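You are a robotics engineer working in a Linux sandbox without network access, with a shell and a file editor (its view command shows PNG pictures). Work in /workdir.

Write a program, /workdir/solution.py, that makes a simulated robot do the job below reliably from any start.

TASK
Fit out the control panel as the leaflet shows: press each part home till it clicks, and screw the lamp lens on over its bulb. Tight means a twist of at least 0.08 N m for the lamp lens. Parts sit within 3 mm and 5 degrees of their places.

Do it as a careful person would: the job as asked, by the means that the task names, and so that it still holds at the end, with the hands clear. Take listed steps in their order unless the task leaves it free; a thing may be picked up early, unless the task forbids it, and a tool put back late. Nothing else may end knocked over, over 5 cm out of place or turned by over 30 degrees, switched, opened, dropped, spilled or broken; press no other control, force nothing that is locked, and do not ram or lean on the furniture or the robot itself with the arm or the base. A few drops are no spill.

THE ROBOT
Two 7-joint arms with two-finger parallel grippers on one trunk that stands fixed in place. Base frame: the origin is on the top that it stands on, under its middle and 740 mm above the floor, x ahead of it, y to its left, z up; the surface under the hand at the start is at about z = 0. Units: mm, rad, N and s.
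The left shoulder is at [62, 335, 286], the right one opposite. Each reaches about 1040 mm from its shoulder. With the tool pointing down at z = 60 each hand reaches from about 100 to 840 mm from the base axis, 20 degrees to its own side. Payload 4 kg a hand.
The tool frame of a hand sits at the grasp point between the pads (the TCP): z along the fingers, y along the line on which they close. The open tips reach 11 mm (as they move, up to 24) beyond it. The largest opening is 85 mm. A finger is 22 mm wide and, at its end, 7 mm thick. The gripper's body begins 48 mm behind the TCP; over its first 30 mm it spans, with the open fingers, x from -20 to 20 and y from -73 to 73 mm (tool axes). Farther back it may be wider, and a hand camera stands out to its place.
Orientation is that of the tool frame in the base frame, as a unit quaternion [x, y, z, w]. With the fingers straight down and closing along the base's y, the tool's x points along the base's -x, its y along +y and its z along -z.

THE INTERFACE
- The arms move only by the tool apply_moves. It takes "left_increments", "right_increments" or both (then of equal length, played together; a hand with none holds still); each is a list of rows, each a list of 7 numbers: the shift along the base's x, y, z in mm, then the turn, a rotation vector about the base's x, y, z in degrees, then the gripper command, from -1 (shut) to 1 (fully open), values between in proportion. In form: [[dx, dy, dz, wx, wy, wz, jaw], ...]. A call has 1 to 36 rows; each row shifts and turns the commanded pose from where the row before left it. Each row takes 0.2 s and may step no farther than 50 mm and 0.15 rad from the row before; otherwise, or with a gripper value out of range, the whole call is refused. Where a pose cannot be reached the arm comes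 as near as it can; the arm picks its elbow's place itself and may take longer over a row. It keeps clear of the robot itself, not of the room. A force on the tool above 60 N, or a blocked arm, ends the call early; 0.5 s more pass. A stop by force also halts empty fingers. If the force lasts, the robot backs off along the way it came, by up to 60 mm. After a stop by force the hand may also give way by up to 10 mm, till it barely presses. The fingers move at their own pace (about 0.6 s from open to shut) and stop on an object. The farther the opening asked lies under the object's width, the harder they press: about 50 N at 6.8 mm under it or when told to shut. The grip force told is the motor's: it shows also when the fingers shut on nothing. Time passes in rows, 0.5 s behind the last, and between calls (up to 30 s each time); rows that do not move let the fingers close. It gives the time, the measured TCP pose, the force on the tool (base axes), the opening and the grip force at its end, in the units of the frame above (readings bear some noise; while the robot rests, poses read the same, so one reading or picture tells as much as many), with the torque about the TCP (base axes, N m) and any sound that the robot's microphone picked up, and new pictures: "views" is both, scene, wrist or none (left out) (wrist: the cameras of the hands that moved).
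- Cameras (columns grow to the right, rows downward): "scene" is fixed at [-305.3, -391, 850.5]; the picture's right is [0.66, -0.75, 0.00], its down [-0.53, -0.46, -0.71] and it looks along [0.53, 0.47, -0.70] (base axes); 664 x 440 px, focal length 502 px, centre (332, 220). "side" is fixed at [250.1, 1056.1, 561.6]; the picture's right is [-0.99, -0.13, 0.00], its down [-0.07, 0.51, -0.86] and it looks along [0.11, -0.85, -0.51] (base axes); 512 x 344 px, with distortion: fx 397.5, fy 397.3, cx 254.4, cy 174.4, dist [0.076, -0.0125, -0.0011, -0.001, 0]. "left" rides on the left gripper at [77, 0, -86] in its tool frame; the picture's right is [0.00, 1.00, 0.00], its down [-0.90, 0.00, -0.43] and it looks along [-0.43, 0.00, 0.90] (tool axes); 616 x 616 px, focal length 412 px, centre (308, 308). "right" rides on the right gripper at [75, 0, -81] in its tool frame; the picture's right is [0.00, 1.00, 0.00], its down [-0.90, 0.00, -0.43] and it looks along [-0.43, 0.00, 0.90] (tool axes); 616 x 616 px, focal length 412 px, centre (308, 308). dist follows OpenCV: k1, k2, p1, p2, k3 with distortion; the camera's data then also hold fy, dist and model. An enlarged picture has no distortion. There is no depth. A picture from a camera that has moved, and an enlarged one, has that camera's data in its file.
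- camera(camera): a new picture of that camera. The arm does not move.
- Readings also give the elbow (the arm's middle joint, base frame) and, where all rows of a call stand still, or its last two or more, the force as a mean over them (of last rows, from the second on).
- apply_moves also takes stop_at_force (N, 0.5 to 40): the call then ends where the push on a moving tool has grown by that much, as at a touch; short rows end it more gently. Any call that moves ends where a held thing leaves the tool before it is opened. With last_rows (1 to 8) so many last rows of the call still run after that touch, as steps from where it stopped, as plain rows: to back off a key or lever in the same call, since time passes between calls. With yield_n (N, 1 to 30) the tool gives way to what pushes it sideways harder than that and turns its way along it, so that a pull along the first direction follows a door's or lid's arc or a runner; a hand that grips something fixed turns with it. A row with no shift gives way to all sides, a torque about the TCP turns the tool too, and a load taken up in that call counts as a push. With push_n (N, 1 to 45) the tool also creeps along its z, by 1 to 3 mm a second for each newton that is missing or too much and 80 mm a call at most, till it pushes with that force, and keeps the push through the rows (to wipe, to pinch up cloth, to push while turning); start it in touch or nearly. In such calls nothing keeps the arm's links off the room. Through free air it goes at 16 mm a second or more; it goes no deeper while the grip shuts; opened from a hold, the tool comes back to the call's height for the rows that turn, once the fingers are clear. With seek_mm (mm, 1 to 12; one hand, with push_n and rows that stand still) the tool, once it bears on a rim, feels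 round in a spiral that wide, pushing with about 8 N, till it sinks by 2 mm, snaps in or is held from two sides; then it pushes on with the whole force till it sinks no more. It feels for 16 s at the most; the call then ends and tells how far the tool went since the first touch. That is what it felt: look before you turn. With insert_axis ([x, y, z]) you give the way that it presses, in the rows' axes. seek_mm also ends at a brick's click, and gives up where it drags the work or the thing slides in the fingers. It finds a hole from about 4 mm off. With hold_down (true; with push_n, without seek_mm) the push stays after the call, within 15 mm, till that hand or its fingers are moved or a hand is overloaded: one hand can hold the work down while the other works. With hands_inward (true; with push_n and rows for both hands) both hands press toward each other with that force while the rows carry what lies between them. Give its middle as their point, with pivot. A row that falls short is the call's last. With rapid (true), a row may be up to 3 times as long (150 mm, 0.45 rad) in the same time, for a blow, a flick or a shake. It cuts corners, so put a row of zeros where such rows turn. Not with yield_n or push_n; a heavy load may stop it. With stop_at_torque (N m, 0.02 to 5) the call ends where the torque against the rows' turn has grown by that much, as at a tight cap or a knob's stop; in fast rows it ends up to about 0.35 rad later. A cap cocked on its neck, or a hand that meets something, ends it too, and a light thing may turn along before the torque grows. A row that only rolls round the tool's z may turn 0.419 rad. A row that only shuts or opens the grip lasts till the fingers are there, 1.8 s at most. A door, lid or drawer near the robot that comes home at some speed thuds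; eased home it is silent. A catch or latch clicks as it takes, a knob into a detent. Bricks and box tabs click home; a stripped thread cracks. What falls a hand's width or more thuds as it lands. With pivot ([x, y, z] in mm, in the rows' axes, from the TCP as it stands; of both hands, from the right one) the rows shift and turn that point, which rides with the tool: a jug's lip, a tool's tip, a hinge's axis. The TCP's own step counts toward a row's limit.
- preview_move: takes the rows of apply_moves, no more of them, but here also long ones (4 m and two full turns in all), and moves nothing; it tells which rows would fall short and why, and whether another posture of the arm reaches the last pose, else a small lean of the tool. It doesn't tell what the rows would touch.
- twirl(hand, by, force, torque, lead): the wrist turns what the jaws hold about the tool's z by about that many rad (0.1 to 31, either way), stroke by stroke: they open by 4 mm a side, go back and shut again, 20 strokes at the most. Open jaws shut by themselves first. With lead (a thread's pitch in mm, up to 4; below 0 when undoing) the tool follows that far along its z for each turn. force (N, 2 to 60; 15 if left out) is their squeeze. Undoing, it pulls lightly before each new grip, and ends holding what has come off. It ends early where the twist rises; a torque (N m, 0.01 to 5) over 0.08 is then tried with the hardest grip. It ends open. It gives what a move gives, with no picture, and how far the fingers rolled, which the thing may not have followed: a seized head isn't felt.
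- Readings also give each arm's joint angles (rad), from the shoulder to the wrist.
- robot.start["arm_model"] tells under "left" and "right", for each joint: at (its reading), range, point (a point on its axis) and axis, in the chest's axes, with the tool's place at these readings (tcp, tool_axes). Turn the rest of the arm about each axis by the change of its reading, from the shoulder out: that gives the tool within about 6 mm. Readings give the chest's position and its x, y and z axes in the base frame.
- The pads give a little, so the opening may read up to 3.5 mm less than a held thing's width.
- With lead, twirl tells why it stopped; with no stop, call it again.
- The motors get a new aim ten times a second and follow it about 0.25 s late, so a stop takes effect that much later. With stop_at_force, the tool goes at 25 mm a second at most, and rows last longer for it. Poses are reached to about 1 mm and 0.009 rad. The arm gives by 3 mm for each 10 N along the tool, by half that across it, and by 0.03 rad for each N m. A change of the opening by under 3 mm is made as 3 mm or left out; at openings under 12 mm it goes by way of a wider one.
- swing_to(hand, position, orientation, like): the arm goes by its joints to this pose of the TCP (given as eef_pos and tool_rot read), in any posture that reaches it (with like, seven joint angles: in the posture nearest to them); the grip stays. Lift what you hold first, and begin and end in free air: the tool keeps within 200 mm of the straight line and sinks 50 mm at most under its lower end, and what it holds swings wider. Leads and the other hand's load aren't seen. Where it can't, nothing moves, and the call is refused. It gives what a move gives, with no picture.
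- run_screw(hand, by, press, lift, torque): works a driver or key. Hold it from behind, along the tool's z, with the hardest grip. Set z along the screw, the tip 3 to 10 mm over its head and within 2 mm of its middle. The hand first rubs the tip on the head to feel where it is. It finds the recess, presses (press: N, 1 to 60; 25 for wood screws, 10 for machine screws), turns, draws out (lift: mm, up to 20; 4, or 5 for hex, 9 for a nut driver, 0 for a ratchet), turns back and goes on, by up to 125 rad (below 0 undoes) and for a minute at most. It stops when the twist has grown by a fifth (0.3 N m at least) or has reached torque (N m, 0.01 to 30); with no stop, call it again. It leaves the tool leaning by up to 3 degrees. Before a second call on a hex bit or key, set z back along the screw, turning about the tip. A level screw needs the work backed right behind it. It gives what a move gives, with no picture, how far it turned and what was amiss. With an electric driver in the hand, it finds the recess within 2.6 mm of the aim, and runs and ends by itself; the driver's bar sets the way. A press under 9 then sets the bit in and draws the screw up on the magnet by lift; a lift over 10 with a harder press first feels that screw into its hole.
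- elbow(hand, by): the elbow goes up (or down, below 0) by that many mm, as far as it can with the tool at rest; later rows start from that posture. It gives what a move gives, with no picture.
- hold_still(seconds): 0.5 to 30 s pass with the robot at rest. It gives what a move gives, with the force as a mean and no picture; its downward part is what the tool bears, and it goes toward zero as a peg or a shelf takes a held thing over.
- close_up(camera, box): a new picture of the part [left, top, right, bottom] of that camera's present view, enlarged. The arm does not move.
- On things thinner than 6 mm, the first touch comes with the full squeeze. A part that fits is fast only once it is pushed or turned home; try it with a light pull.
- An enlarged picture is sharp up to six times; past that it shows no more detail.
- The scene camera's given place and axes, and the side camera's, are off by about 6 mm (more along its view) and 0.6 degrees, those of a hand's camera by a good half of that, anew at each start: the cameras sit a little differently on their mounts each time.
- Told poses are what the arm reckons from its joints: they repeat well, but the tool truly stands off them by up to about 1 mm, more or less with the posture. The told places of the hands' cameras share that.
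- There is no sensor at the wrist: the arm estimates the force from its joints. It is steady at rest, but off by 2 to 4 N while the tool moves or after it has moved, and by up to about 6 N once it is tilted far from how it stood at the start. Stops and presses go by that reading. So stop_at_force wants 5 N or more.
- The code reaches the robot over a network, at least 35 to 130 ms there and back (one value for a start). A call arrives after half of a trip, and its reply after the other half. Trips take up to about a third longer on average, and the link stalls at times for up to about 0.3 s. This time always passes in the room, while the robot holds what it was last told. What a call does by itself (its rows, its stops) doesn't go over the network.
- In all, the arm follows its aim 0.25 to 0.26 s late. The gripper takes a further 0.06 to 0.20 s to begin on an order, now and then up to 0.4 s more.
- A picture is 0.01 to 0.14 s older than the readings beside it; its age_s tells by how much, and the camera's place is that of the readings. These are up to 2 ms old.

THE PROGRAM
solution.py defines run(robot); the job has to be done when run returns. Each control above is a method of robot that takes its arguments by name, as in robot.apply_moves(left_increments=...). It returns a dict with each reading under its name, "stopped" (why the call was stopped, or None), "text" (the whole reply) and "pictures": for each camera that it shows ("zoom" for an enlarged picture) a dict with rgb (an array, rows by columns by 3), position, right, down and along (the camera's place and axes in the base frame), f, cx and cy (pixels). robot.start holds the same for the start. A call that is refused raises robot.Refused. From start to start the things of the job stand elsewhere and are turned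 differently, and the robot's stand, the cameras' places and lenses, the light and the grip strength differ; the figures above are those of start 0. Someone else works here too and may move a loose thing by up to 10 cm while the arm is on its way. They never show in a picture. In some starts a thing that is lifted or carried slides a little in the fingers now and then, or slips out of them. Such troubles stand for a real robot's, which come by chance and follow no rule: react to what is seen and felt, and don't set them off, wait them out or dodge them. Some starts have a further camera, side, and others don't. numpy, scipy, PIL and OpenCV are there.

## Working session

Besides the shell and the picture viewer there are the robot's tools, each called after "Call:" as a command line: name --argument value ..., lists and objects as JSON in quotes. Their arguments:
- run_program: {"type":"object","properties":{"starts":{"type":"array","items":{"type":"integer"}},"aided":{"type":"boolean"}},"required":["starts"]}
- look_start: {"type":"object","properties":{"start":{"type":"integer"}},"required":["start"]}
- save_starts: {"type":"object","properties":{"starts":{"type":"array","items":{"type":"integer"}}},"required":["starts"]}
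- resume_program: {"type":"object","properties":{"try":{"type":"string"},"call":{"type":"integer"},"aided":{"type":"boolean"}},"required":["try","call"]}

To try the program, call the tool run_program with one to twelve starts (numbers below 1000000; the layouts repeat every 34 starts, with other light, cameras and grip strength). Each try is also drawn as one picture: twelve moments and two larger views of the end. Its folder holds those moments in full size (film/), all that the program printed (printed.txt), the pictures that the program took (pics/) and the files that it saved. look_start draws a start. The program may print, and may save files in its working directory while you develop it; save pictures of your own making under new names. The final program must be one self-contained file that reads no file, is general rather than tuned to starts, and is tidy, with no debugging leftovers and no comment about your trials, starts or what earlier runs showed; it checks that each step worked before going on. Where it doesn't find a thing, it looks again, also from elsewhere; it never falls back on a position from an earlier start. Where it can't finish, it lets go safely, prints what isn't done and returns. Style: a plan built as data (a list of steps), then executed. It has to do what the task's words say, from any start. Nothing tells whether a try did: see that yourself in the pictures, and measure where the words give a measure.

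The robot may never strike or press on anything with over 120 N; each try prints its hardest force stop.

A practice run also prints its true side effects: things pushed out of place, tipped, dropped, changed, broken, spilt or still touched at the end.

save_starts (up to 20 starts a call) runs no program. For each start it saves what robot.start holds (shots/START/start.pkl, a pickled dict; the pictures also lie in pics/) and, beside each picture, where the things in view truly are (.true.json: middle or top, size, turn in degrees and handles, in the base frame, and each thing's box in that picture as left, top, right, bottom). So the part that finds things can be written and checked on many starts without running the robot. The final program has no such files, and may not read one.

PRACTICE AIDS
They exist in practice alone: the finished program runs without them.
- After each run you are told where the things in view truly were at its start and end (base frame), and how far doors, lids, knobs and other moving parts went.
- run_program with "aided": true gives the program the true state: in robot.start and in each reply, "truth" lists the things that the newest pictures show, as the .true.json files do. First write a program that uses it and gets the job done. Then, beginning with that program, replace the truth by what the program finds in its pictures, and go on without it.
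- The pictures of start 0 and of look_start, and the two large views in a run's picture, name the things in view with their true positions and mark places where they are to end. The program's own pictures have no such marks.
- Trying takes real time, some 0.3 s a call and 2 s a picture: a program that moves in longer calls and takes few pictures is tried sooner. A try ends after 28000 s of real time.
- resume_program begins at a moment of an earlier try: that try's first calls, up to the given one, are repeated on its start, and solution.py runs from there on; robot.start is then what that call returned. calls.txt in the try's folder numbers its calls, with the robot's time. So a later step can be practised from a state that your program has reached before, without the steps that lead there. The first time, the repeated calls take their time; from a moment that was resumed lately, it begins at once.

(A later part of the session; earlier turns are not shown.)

```bash
cd /workdir && ls && wc -l src/*.py && cat src/10_geometry.py src/20_shapes.py src/30_arm.py
```

```text
__pycache__
base.py
cal009.pkl
calib0.pkl
dev_fit.py
dev_grip.py
dev_panel.py
dev_panel2.py
dev_panel3.py
dev_parts.py
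dim0.pkl
exp.py
fake.py
found_0.pkl
found_1.pkl
found_12.pkl
found_14.pkl
found_16.pkl
found_18.pkl
found_24.pkl
found_28.pkl
found_5.pkl
found_6.pkl
found_7.pkl
found_9.pkl
lib.py
mosaic.py
o1.txt
o2.txt
old_geometry.py
panelfit.pkl
panelfit2.pkl
pics
runs
shots
solution.py
src
start0
sv.py
t1.py
t_base.py
t_cal.py
t_col.py
t_dim0.py
t_dim1.py
t_ev.py
t_find.py
t_ortho.py
tab.py
   81 src/10_geometry.py
   92 src/20_shapes.py
   82 src/30_arm.py
   49 src/35_colours.py
  201 src/40_models.py
  307 src/50_vision.py
  211 src/55_bench.py
  248 src/60_rig.py
 1271 total
import itertools
import math

import cv2
import numpy as np
from scipy.sparse.csgraph import dijkstra
from scipy.spatial import ConvexHull
from scipy.spatial.transform import Rotation

X, Y, Z = np.eye(3)


def unit(v):
    v = np.asarray(v, float)
    return v / (np.linalg.norm(v, axis=-1, keepdims=True) + 1e-12)


def turn(axis, degrees):
    return Rotation.from_rotvec(unit(axis) * math.radians(degrees)).as_matrix()


def pose(rotation=None, position=(0, 0, 0)):
    T = np.eye(4)
    if rotation is not None:
        T[:3, :3] = rotation
    T[:3, 3] = position
    return T


def shift(x=0.0, y=0.0, z=0.0):
    return pose(None, (x, y, z))


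def inverse(T):
    return pose(T[:3, :3].T, -T[:3, :3].T @ T[:3, 3])


def apply(T, points):
    return np.asarray(points, float) @ T[:3, :3].T + T[:3, 3]


def poses_of(rotations, positions):
    T = np.tile(np.eye(4), (len(rotations), 1, 1))
    T[:, :3, :3], T[:, :3, 3] = rotations, positions
    return T


def about(point, rotation):
    """The pose that turns about a point."""
    return pose(rotation, point - rotation @ point)


def nudge(step):
    """The pose of a small step: a shift in mm, then a rotation vector in rad."""
    return pose(Rotation.from_rotvec(step[3:6]).as_matrix(), step[:3])


def step_of(T):
    return np.r_[T[:3, 3], Rotation.from_matrix(T[:3, :3]).as_rotvec()]


def angle_between(a, b):
    return math.degrees(math.acos(np.clip(unit(a) @ unit(b), -1, 1)))


def frame(z, y):
    """Axes with the given z, and y as near to the given one as it can be."""
    z = unit(z)
    x = unit(np.cross(y, z))
    return np.column_stack([x, np.cross(z, x), z])


def sphere_points(count):
    k = np.arange(count) + 0.5
    z = 1 - 2 * k / count
    r, a = np.sqrt(1 - z * z), k * math.pi * (3 - math.sqrt(5))
    return np.column_stack([r * np.cos(a), r * np.sin(a), z])


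CORNERS = np.array(list(itertools.product((-1.0, 1.0), repeat=3)))
FACINGS = unit([d for d in itertools.product((-1.0, 0.0, 1.0), repeat=3) if any(d)])
def block(middle, size, radius=0.0, axes=None):
    """A rounded box for clearance checks: middle, three axes, half sizes of the core, radius."""
    axes = np.eye(3) if axes is None else axes
    return np.r_[middle, axes.T.ravel(), np.maximum(np.array(size) / 2 - radius, 0), radius]


def rod(start, end, radius):
    """Rounded rods between points, in the form of blocks."""
    start, end = np.asarray(start, float), np.asarray(end, float)
    z = unit(end - start)
    x = unit(np.cross(z, [0.48, 0.6, 0.64]))
    length = np.linalg.norm(end - start, axis=-1, keepdims=True)
    return np.concatenate([(start + end) / 2, x, np.cross(z, x), z, 0 * length, 0 * length, length / 2,
                           0 * length + radius], -1)


def placed(T, blocks):
    """Blocks carried by one pose or by a batch of poses."""
    R = T[..., None, :3, :3].swapaxes(-1, -2)
    moved = blocks[..., :12].reshape(*blocks.shape[:-1], 4, 3) @ R
    moved[..., 0, :] += T[..., None, :3, 3]
    lead = moved.shape[:-2]
    return np.concatenate([moved.reshape(*lead, 12), np.broadcast_to(blocks[..., 12:], (*lead, 4))], -1)


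def extent(blocks):
    """Half sizes of the blocks along the base axes."""
    axes = np.abs(blocks[..., 3:12]).reshape(*blocks.shape[:-1], 3, 3)
    return (blocks[..., 12:15, None] * axes).sum(-2) + blocks[..., 15:]


def pair_gaps(a, b):
    """A close lower bound of the distance within each pair of blocks; below 0 they overlap."""
    A, B = a[:, 3:12].reshape(-1, 3, 3), b[:, 3:12].reshape(-1, 3, 3)

    def nearest(point, blocks, axes):
        local = np.einsum("nij,nj->ni", axes, point - blocks[:, :3])
        return blocks[:, :3] + np.einsum("nij,ni->nj", axes, np.clip(local, -blocks[:, 12:15], blocks[:, 12:15]))

    on_b = nearest(a[:, :3], b, B)
    for _ in range(3):
        on_a = nearest(on_b, a, A)
        on_b = nearest(on_a, b, B)
    ways = np.concatenate([A, B, np.cross(A[:, :, None], B[:, None]).reshape(-1, 9, 3), (on_b - on_a)[:, None]], 1)
    length = np.linalg.norm(ways, axis=2)
    gap = (np.abs(ways @ (b[:, :3] - a[:, :3])[..., None]) - np.abs(ways @ A.swapaxes(1, 2)) @ a[:, 12:15, None]
           - np.abs(ways @ B.swapaxes(1, 2)) @ b[:, 12:15, None])[..., 0]
    return np.where(length > 1e-4, gap / np.maximum(length, 1e-4), -np.inf).max(1) - a[:, 15] - b[:, 15]


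def clearance(moving, fixed, most):
    """For each set of moving blocks, its distance from the fixed blocks, up to most."""
    moving = moving.reshape(-1, *moving.shape[-2:])
    result = np.full(len(moving), float(most))
    low, high = moving[..., :3] - extent(moving) - most, moving[..., :3] + extent(moving) + most
    fixed_low, fixed_high = fixed[:, :3] - extent(fixed), fixed[:, :3] + extent(fixed)
    near = np.flatnonzero(((fixed_high > low.min((0, 1))) & (fixed_low < high.max((0, 1)))).all(1))
    touching = np.ones((*moving.shape[:2], len(near)), bool)
    for k in range(3):
        touching &= (high[..., k, None] > fixed_low[near, k]) & (low[..., k, None] < fixed_high[near, k])
    i, j, k = np.nonzero(touching)
    for s in range(0, len(i), 20000):
        part = slice(s, s + 20000)
        np.minimum.at(result, i[part], pair_gaps(moving[i[part], j[part]], fixed[near[k[part]]]))
    return result


def tip_reach(opening):
    """How far the fingertips reach beyond the TCP; they travel on an arc."""
    return math.sqrt(57.5 ** 2 - (opening / 2 - 5.7) ** 2) - 33.0


def gripper_blocks(opening):
    """The gripper in its tool frame. The first two blocks are the pads."""
    face, tip = opening / 2, tip_reach(opening)
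    swing = math.atan2(37.0, 44.0) - math.asin((face - 5.7) / 57.5)
    knuckle = np.array([30.6, -83.5]) + turn(Z, math.degrees(swing))[:2, :2] @ [31.5, -6.1]
    inner, outer = (face + 7.5, tip - 44.5), (face + 25.5, tip - 51.0)
    links = [((face + 9.5, tip - 24), inner, 16, 10), (inner, outer, 16, 14), (outer, knuckle, 28, 13),
             (knuckle, (30.6, -83.5), 22, 14), (inner, (13.2, -77.5), 39, 12)]
    blocks = [block((0, s * (face + 3.75), tip - 18.75), (22, 7.5, 37.5)) for s in (-1, 1)]
    for s, (start, end, width, thickness) in itertools.product((-1, 1), links):
        start, end = np.array([0, s * start[0], start[1]]), np.array([0, s * end[0], end[1]])
        size = (width, thickness, np.linalg.norm(end - start) + thickness)
        blocks.append(block((start + end) / 2, size, 4.5, frame(end - start, np.cross(end - start, X))))
    return np.array(blocks + [block((0, 0, -85), (62, 78, 44), 8), block((0, 0, -130), (84, 84, 80), 24),
                              block((-36, 0, -117), (30, 40, 48), 2), block((66, 0, -102), (48, 40, 44), 4),
                              block((52, 0, -162), (40, 94, 36), 10)])


TRUNK = np.array([rod((0, 0, -40), (0, 0, 45), 50), block((-16, 0, 97), (166, 58, 26), 5),
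                  rod((-3, 0, 100), (-80, 0, 1000), 22)])
class Arm:
    """Kinematics of one arm, from the model that the robot tells."""

    def __init__(self, model, chest):
        unwound, points, axes = chest, [], []
        for point, axis, angle in zip(model["point"], model["axis"], model["at"]):
            points.append(apply(unwound, point))
            axes.append(unwound[:3, :3] @ unit(axis))
            back = Rotation.from_rotvec(-unit(axis) * angle).as_matrix()
            unwound = unwound @ pose(back, point - back @ point)
        self.points, self.axes = np.array(points), np.array(axes)
        self.tool = unwound @ pose(np.array(model["tool_axes"]).T, model["tcp"])
        self.limits = np.array(model["range"], float)
        self.signs = np.sign((self.axes * [Z, Y, Z, Y, Z, Y, Z]).sum(1))
        self.shoulder = np.r_[self.points[0, :2], self.points[1, 2]]
        self.cross = np.array([np.cross(np.eye(3), axis) for axis in self.axes])

    def forward(self, q):
        """Joint points, joint axes and tool poses for a batch of postures."""
        q = np.atleast_2d(q)
        R, t = np.tile(np.eye(3), (len(q), 1, 1)), np.zeros((len(q), 3))
        points, axes = np.empty((len(q), 7, 3)), np.empty((len(q), 7, 3))
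        sin, cos = np.sin(q)[..., None, None], np.cos(q)[..., None, None]
        turns = np.eye(3) + sin * self.cross + (1 - cos) * (self.cross @ self.cross)
        for i in range(7):
            points[:, i] = R @ self.points[i] + t
            axes[:, i] = R @ self.axes[i]
            R = R @ turns[:, i]
            t = points[:, i] - R @ self.points[i]
        tool = np.tile(np.eye(4), (len(q), 1, 1))
        tool[:, :3, :3] = R @ self.tool[:3, :3]
        tool[:, :3, 3] = R @ self.tool[:3, 3] + t
        return points, axes, tool

    def settle(self, q, target, rounds=4):
        """The postures nearest to q that reach the target, and which of them do."""
        q = np.array(q, float, ndmin=2)
        for k in range(rounds + 1):
            points, axes, tool = self.forward(q)
            twist = Rotation.from_matrix(target[..., :3, :3] @ tool[:, :3, :3].swapaxes(1, 2)).as_rotvec()
            error = np.hstack([target[..., :3, 3] - tool[:, :3, 3], 300 * twist])
            if k == rounds:
                return q, np.abs(error).max(1) < 1.0
            J = np.concatenate([np.cross(axes, tool[:, None, :3, 3] - points), 300 * axes], 2)
            q += (J @ np.linalg.solve(J.swapaxes(1, 2) @ J + 25 * np.eye(6), error[..., None]))[..., 0]

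    def slack(self, q):
        """The least room that any joint has left, with the straight elbow counted early."""
        room = np.minimum(q - self.limits[:, 0], self.limits[:, 1] - q)
        return np.minimum(room.min(-1), q[..., 3] - 0.25)

    def postures(self, target, slack=0.1):
        """Postures that reach a tool pose, with the elbow swivelled to various places."""
        upper, fore = self.points[3, 2] - self.points[1, 2], self.points[5, 2] - self.points[3, 2]
        wrist = target[:3, 3] - target[:3, 2] * (self.tool[2, 3] - self.points[5, 2])
        span = np.linalg.norm(wrist - self.shoulder)
        if not 235 < span < upper + fore - 3:
            return np.empty((0, 7))
        along = unit(wrist - self.shoulder)
        up = unit(Z - along * along[2] - 1e-3 * X)
        swivel = np.radians(np.arange(-90, 91, 15))[:, None]
        side = up * np.cos(swivel) + np.cross(along, up) * np.sin(swivel)
        lift = math.acos((upper ** 2 + span ** 2 - fore ** 2) / (2 * upper * span))
        bend = math.acos((span ** 2 - upper ** 2 - fore ** 2) / (2 * upper * fore))
        link, hinge = along * math.cos(lift) + side * math.sin(lift), np.cross(side, along)
        shoulder = np.stack([np.cross(hinge, link), hinge, link], 2)
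        hand = (shoulder @ turn(Y, math.degrees(bend))).swapaxes(1, 2) @ target[:3, :3] @ self.tool[:3, :3].T
        q = np.array([np.column_stack([a, np.full(len(a), bend), b])
                      for a in self.ball_angles(shoulder) for b in self.ball_angles(hand)])
        q = q.reshape(-1, 7) * self.signs
        q = q[self.slack(q) > slack - 0.06]
        if len(q):
            q, reached = self.settle(q, target)
            q = q[reached & (self.slack(q) > slack)]
        return q

    @staticmethod
    def ball_angles(R):
        """Both sets of z, y, z angles of these rotations."""
        return [np.column_stack([np.arctan2(s * R[:, 1, 2], s * R[:, 0, 2]),
                                 s * np.arccos(np.clip(R[:, 2, 2], -1, 1)),
                                 np.arctan2(s * R[:, 2, 1], -s * R[:, 2, 0])]) for s in (1, -1)]
```

```bash
cd /workdir && cat src/35_colours.py src/40_models.py
```

```text
# Per material, lit from above: log(red / green), log(green / blue), the spread of both, how far gloss
# may scale them, and the range of log brightness beside the bench's wood.
COLOURS = {
    "wood": (0.21, 0.25, 0.05, (0.55, 1.3), (-1.2, 0.1)),
    "pine": (0.2, 0.26, 0.045, (0.7, 1.2), (0.2, 0.6)),
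    "grey": (0.0, 0.0, 0.04, (1, 1), (0.15, 0.65)),
    "white": (0.01, 0.0, 0.04, (1, 1), (0.6, 1.2)),
    "porcelain": (0.03, 0.04, 0.04, (0.0, 1.3), (0.55, 1.2)),
    "beige": (0.09, 0.17, 0.04, (0.0, 1.2), (0.45, 1.1)),
    "dial": (0.03, 0.07, 0.04, (0.0, 1.3), (0.4, 1.1)),
    "dark": (0.03, 0.01, 0.05, (0, 1.5), (-0.9, 0.05)),
    "metal": (0.01, -0.01, 0.05, (1, 1), (-0.1, 1.1)),
    "green": (-0.65, 0.5, 0.1, (0.4, 1.3), (-0.3, 0.4)),
    "blue": (-0.6, -0.44, 0.11, (0.35, 1.5), (-0.1, 0.5)),
    "red": (1.1, 0.1, 0.1, (0.4, 1.3), (-0.4, 0.4)),
    "maroon": (0.9, 0.1, 0.12, (0.35, 1.4), (-0.6, 0.3)),
    "orange": (0.46, 0.95, 0.11, (0.45, 1.5), (-0.1, 0.6)),
    "brass": (0.18, 0.6, 0.07, (0.65, 1.4), (-0.1, 1.0)),
    "paper": (0.0, 0.03, 0.05, (1, 1), (-0.1, 0.9)),
}
MATERIALS = list(COLOURS)
UNKNOWN = len(MATERIALS)
# Per slope of a face (down, sideways, slanted, up, any): how much darker it is, and how much the wood tints it.
SHADES = (((-1.2, -0.5), (0.3, 1.2)), ((-0.9, -0.25), (0.1, 0.9)), ((-0.5, 0.0), (0.0, 0.4)), ((0, 0), (0, 0)),
          ((-1.0, 0.0), (0.0, 0.9)))
SLOPES = (-0.3, 0.3, 0.75)
TINT = np.array([0.09, 0.12])
HUES, LIGHTS = 0.25 * np.sinh((np.arange(44) - 20) / 8), np.arange(32) / 10 - 1.8


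def tone_index(a, b, light):
    a, b = (np.clip(np.arcsinh(v * 4) * 8 + 20.5, 0, len(HUES) - 1).astype(np.int32) for v in (a, b))
    return (a * len(HUES) + b) * len(LIGHTS) + np.clip(light * 10 + 18.5, 0, len(LIGHTS) - 1).astype(np.int32)


def suitability():
    """How well each tone suits each material under each shade, from 0 to 1."""
    hues = np.stack(np.meshgrid(HUES, HUES, indexing="ij"), -1)[:, :, None]
    table = []
    for (a, b, spread, gloss, bright), (darker, tinted) in itertools.product(COLOURS.values(), SHADES):
        kinds = [s * np.array([a, b]) + t * TINT for s in np.linspace(*gloss, 14) for t in np.linspace(*tinted, 4)]
        miss = ((hues - kinds) ** 2).sum(-1).min(-1, keepdims=True) / spread ** 2
        miss = miss + (LIGHTS - np.clip(LIGHTS, *np.add(bright, darker))) ** 2 / 0.12 ** 2
        table.append((1 + miss.ravel() / 6) ** -3)
    return np.array(table, np.float32).reshape(UNKNOWN, len(SHADES), -1)


SUITS = suitability()
FAVOUR = np.log(SUITS + 0.06)
class Solid:
    """A convex piece of one material. A crease is two ends and the two faces' normals."""

    def __init__(self, corners, material, creases=(), rounding=0.0, crisp=True):
        self.corners, self.material, self.crisp = np.asarray(corners, float), material, crisp
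        self.creases = np.array(creases, float).reshape(-1, 4, 3)
        self.low, self.high = self.corners.min(0), self.corners.max(0)
        self.block = block((self.low + self.high) / 2, self.high - self.low, rounding)
        self.hull = ConvexHull(self.corners)
        facings = np.unique(self.hull.equations[:, :3].round(6) + 0.0, axis=0)
        self.facings = facings if len(facings) < 36 else FACINGS
        self.reach = (self.corners @ self.facings.T).max(0)

    def entry(self, eye, rays, shrink=0.0):
        """How far along each ray the solid begins; infinite where the ray misses it."""
        rate = rays @ self.facings.T
        rate[np.abs(rate) < 1e-9] = 1e-9
        t = (self.reach - shrink - self.facings @ eye) / rate
        near = np.where(rate < 0, t, -np.inf).max(1)
        far = np.where(rate > 0, t, np.inf).min(1)
        return np.where((near < far) & (near > 0), near, np.inf)

    def contains(self, points, margin=0.0):
        return (points @ self.hull.equations[:, :3].T + self.hull.equations[:, 3] < margin).all(1)

    def surface(self, count, rng):
        """Evenly spread points on the solid, and its normals there."""
        corners = self.corners[self.hull.simplices]
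        area = np.linalg.norm(np.cross(corners[:, 1] - corners[:, 0], corners[:, 2] - corners[:, 0]), axis=1)
        faces = rng.choice(len(area), 3 * count + 40, p=area / area.sum())
        pool = (corners[faces] * rng.dirichlet(np.ones(3), len(faces))[..., None]).sum(1)
        spaced = pool + 0.3 * math.sqrt(self.hull.area / count) * self.hull.equations[faces, :3]
        chosen, distance = [], np.full(len(pool), np.inf)
        for _ in range(count):
            chosen.append(distance.argmax())
            distance = np.minimum(distance, ((spaced - spaced[chosen[-1]]) ** 2).sum(1))
        return pool[chosen], self.hull.equations[faces[chosen], :3]


def box(material, x, y, z, size, rounding=0.0, crisp=True):
    """A box with its underside's middle at x, y, z."""
    half = np.array(size, float) / 2
    middle = np.array([x, y, z + half[2]])
    octant = unit([[1, 0, 0], [0, 1, 0], [0, 0, 1], [2, 1, 0], [1, 2, 0], [0, 2, 1], [0, 1, 2],
                   [1, 0, 2], [2, 0, 1], [1, 1, 1]]) if rounding else np.zeros((1, 3))
    corners = (CORNERS[:, None] * (half - rounding + rounding * octant)).reshape(-1, 3)
    creases = []
    for (a, b, c), s, t in itertools.product(((X, Y, Z), (Y, Z, X), (Z, X, Y)), (-1, 1), (-1, 1)):
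        edge = middle + (s * a + t * b) * (half - 0.29 * rounding)
        creases.append([edge - c * (half - rounding), edge + c * (half - rounding), s * a, t * b])
    return Solid(middle + corners, material, creases if min(size) > 1.2 and rounding < 2.1 else (), rounding, crisp)


def lathe(material, x, y, profile, rims=(), sides=32):
    """A round solid from (radius, z) pairs; rims are the profile's points that show as creases."""
    a = np.arange(sides) * 2 * math.pi / sides
    out = np.column_stack([np.cos(a), np.sin(a), 0 * a])
    rings = [out * r + [x, y, z] for r, z in profile]
    creases = []
    for k in rims:
        face = -Z if k == 0 else Z
        creases += [[rings[k][i - 1], rings[k][i], unit(out[i - 1] + out[i]), face] for i in range(sides)]
    rounding = 0.4 * min(2 * max(r for r, _ in profile), profile[-1][1] - profile[0][1])
    return Solid(np.vstack(rings), material, creases, rounding)


def disc(material, x, y, z, radius, height):
    return lathe(material, x, y, [(radius, z), (radius, z + height)], rims=(0, 1) if height > 1.2 else ())


def pin(x, y, radius, length):
    return lathe("metal", x, y, [(0.3 * radius, -length), (radius, 1.4 * radius - length), (radius, 0)], sides=12)


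def contour(solids, eye, ahead, count):
    """About count points on the edges that show from the eye, the edges' directions, and the length per point."""
    axes, segments, owners = frame(ahead, [0.48, 0.6, 0.64]), [], []
    for k, solid in enumerate(solids):
        local = (solid.corners - eye) @ axes
        ring = solid.corners[cv2.convexHull((1e3 * local[:, :2] / local[:, 2:]).astype(np.float32), returnPoints=False)[:, 0]]
        facing = (unit(eye - solid.creases[:, :1]) * solid.creases[:, 2:]).sum(2).min(1) > 0.15
        segments += [np.stack([ring, np.roll(ring, -1, 0)], 1), solid.creases[facing, :2]]
        owners += [k if solid.crisp else -1] * (len(ring) + facing.sum())
    starts, ends = np.vstack(segments).swapaxes(0, 1)
    length = np.linalg.norm(np.cross(ends - starts, unit(starts - eye)), axis=1) * (np.array(owners) >= 0) + 1e-9
    run = np.r_[0, np.cumsum(length)]
    places = (np.arange(count) + 0.5) * run[-1] / count
    i = np.searchsorted(run, places) - 1
    points = starts[i] + ((places - run[i]) / length[i])[:, None] * (ends - starts)[i]
    owners, shown, near = np.array(owners)[i], np.ones(count, bool), 1 - 0.4 / np.linalg.norm(points - eye, axis=1)
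    for k, solid in enumerate(solids):
        shown &= (owners == k) | (solid.entry(eye, points - eye, 0.02) > near)
    return points, unit(ends - starts)[i], shown * run[-1] / count


class Model:
    """A rigid thing made of solids, with points on its faces and edges by which a pose is judged."""

    DIRECTIONS = sphere_points(150).astype(np.float32)

    def __init__(self, solids, count=0, upright=False):
        self.solids, self.upright = solids, upright
        self.corners = np.vstack([s.corners for s in solids])
        self.low, self.high = self.corners.min(0), self.corners.max(0)
        body = np.vstack([s.corners for s in solids if s.material == solids[0].material])
        self.middle, self.size = (body.min(0) + body.max(0)) / 2, np.ptp(body, axis=0)
        self.radius = np.linalg.norm(self.corners - self.middle, axis=1).max()
        self.blocks = np.array([s.block for s in solids if (s.high - s.low).min() > 0.5])
        if count:
            self.spread(count)

    def spread(self, count):
        rng, total, samples = np.random.default_rng(1), sum(s.hull.area for s in self.solids), []
        for k, solid in enumerate(self.solids):
            number = max(8, round(count * solid.hull.area / total))
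            points, normals = solid.surface(number, rng)
            bare = ~np.any([s.contains(points + 0.02 * normals) for s in self.solids], axis=0)
            area = solid.hull.area / number * (2.5 if solid.hull.area < 0.08 * total and count < 500 else 1)
            samples += [(*p, *n, area, k) for p, n in zip(points[bare], normals[bare])]
        samples = np.array(samples, np.float32)
        self.points, self.normals, self.areas, owners = samples[:, :3], samples[:, 3:6], samples[:, 6], samples[:, 7]
        self.materials = np.array([MATERIALS.index(self.solids[int(k)].material) for k in owners], np.int32)
        eyes = self.middle + 8 * self.radius * self.DIRECTIONS
        self.shown = np.tile(self.areas, (len(eyes), 1))
        for k, solid in enumerate(self.solids):
            for shown, eye in zip(self.shown, eyes):
                shown[(owners != k) & (solid.entry(eye, self.points - eye, 0.01) < 1)] = 0
        edges = zip(*(contour(self.solids, eye, self.middle - eye, count // 2) for eye in eyes))
        self.edges, self.tangents, self.lengths = (np.array(e, np.float32) for e in edges)


LEAFLET_TOP = np.array([148.0, 0.0, 265.0])
RELAY_HOLES = list(itertools.product((-8, 8), (-5.5, 5.5)))
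TIMER_HOLES = [(-10, -11), (-10, 11), (12, 0)]
PLUG_HOLES = [(0, -12), (0, 0), (0, 12)]
SEATS = {
    "link plug": [(68, -48, 24), (68, -118, 24)],
    "fuse": [(68, 125, 26), (68, 73, 26), (68, 21, 26)],
    "timer": [(-10, -84, 26)],
    "relay": [(-10, 125, 26), (-10, 69, 26), (-10, 13, 26)],
    "bulb": [(-76, 122, 38.8)],
    "lens": [(-76, 122, 28)],
    "green button": [(-76, 42, 30)],
    "black button": [(-76, -38, 30)],
    "red button": [(-76, -118, 30)],
}


def panel_solids():
    """The panel, with the origin under its middle and the bar of buttons toward -x."""
    solids = [box("grey", 0, 0, 0, (226, 319, 4), crisp=False), box("dark", -83, 0, 15.5, (62, 320, 10.8), 1),
              box("white", -105, 0, 26.3, (18, 312, 0.05)), box("grey", 24, 0, 4, (9.6, 300, 14)),
              box("white", -10, 0, 4, (33.3, 300, 3.8))]
    for s in (-1, 1):
        solids += [box("grey", s * 112, 0, 0, (2.7, 320, 15.5)), box("grey", 0, s * 158.7, 0, (226.6, 2.7, 15.5))]
        for x in (-90, 90):
            solids += [box("grey", x, s * 171, 0, (26, 24, 3)), disc("metal", x, s * 172.5, 3, 7.2, 8)]
    for kind, material, size, holes, radius in (("relay", "dark", (46, 28), RELAY_HOLES, 2.9),
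                                                ("timer", "dark", (50, 48), TIMER_HOLES, 3.4),
                                                ("link plug", "green", (18, 42), PLUG_HOLES, 2.7),
                                                ("fuse", "white", (70, 30), [], 0)):
        for x, y, z in SEATS[kind]:
            solids.append(box(material, x, y, 4, (*size, z - 4)))
            solids += [disc("dark", x + dx, y + dy, z, radius, 0.05) for dx, dy in holes]
    solids += [box("dark", x + dx, y, z, (12.6, 5, 0.05)) for x, y, z in SEATS["fuse"] for dx in (-17, 17)]
    for x, y, _ in SEATS["green button"] + SEATS["black button"] + SEATS["red button"]:
        solids += [disc("metal", x, y, 26.3, 16, 3.7), lathe("white", x, y, [(5, 30), (5, 36.8), (3.4, 38.3)])]
    x, y, z = SEATS["bulb"][0]
    return solids + [disc("metal", x, y, 26.3, 16, 1.7), disc("dark", x, y, 28, 10, z - 28), disc("dark", x, y, z, 5.9, 0.05)]


def part_solids():
    """The parts as they stand when fitted, with the origin in the middle of the face that they sit on."""
    button = [(13.5, 0), (13.5, 14.8), (12, 16.2)]
    return {
        "link plug": [box("green", 0, 0, 0, (14, 38, 19), 0.8)] + [pin(x, y, 1.2, 8.8) for x, y in PLUG_HOLES]
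        + [disc("metal", x, y, 19, 2.4, 0.4) for x, y in PLUG_HOLES],
        "fuse": [box("porcelain", 0, 0, 0, (54, 24, 11), 2), box("porcelain", 0, 0, 11, (44, 17, 17), 3),
                 box("maroon", 0, 0, 28, (18, 7, 0.2))] + [box("brass", x, 0, -10.5, (9, 2.7, 10.5)) for x in (-17, 17)],
        "timer": [box("beige", 0, 0, 0, (44, 44, 45.5), 1.5), box("dial", 0, 0, 45.5, (40, 40, 0.1)),
                  disc("dark", 2.3, 0, 45.5, 10.6, 4), box("maroon", -22, 0, 30, (0.2, 32, 12))]
        + [pin(x, y, 1.8, 10) for x, y in TIMER_HOLES],
        "relay": [box("blue", 0, 0, 5, (28, 22, 31), 1.3), box("dark", 0, 0, 0, (28, 22, 5))]
        + [pin(x, y, 1.5, 8.2) for x, y in RELAY_HOLES],
        "bulb": [lathe("white", 0, 0, [(7, 0), (7, 10.8), (5.5, 14), (3, 15.4)], rims=(0,)),
                 lathe("metal", 0, 0, [(3, -9), (4.5, -7), (4.5, 0)])],
        "lens": [lathe("orange", 0, 0, [(14.5, 0), (14.5, 27.8), (13, 31.8), (7, 34.7), (1, 35.2)], rims=(0,))],
        "green button": [lathe("green", 0, 0, button, rims=(1,))],
        "black button": [lathe("dark", 0, 0, button, rims=(1,))],
        "red button": [lathe("red", 0, 0, [(12, 0), (20, 9.3), (20, 17), (17, 21), (10, 23), (1, 24)])],
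    }


def holder_solids(depth):
    return [box("pine", 0, 0, 0, (depth, 160, 18))]


def leaflet_solids():
    """A sheet that leans back over a base, with the middle of its foot at the origin."""
    sheet = [(x + dx, y, z) for x, z in ((0, 0), (LEAFLET_TOP[0], LEAFLET_TOP[2])) for y in (-210, 210) for dx in (0, 2)]
    return [Solid(sheet, "paper"), box("paper", 97, 0, 0, (192, 420, 1))]
```

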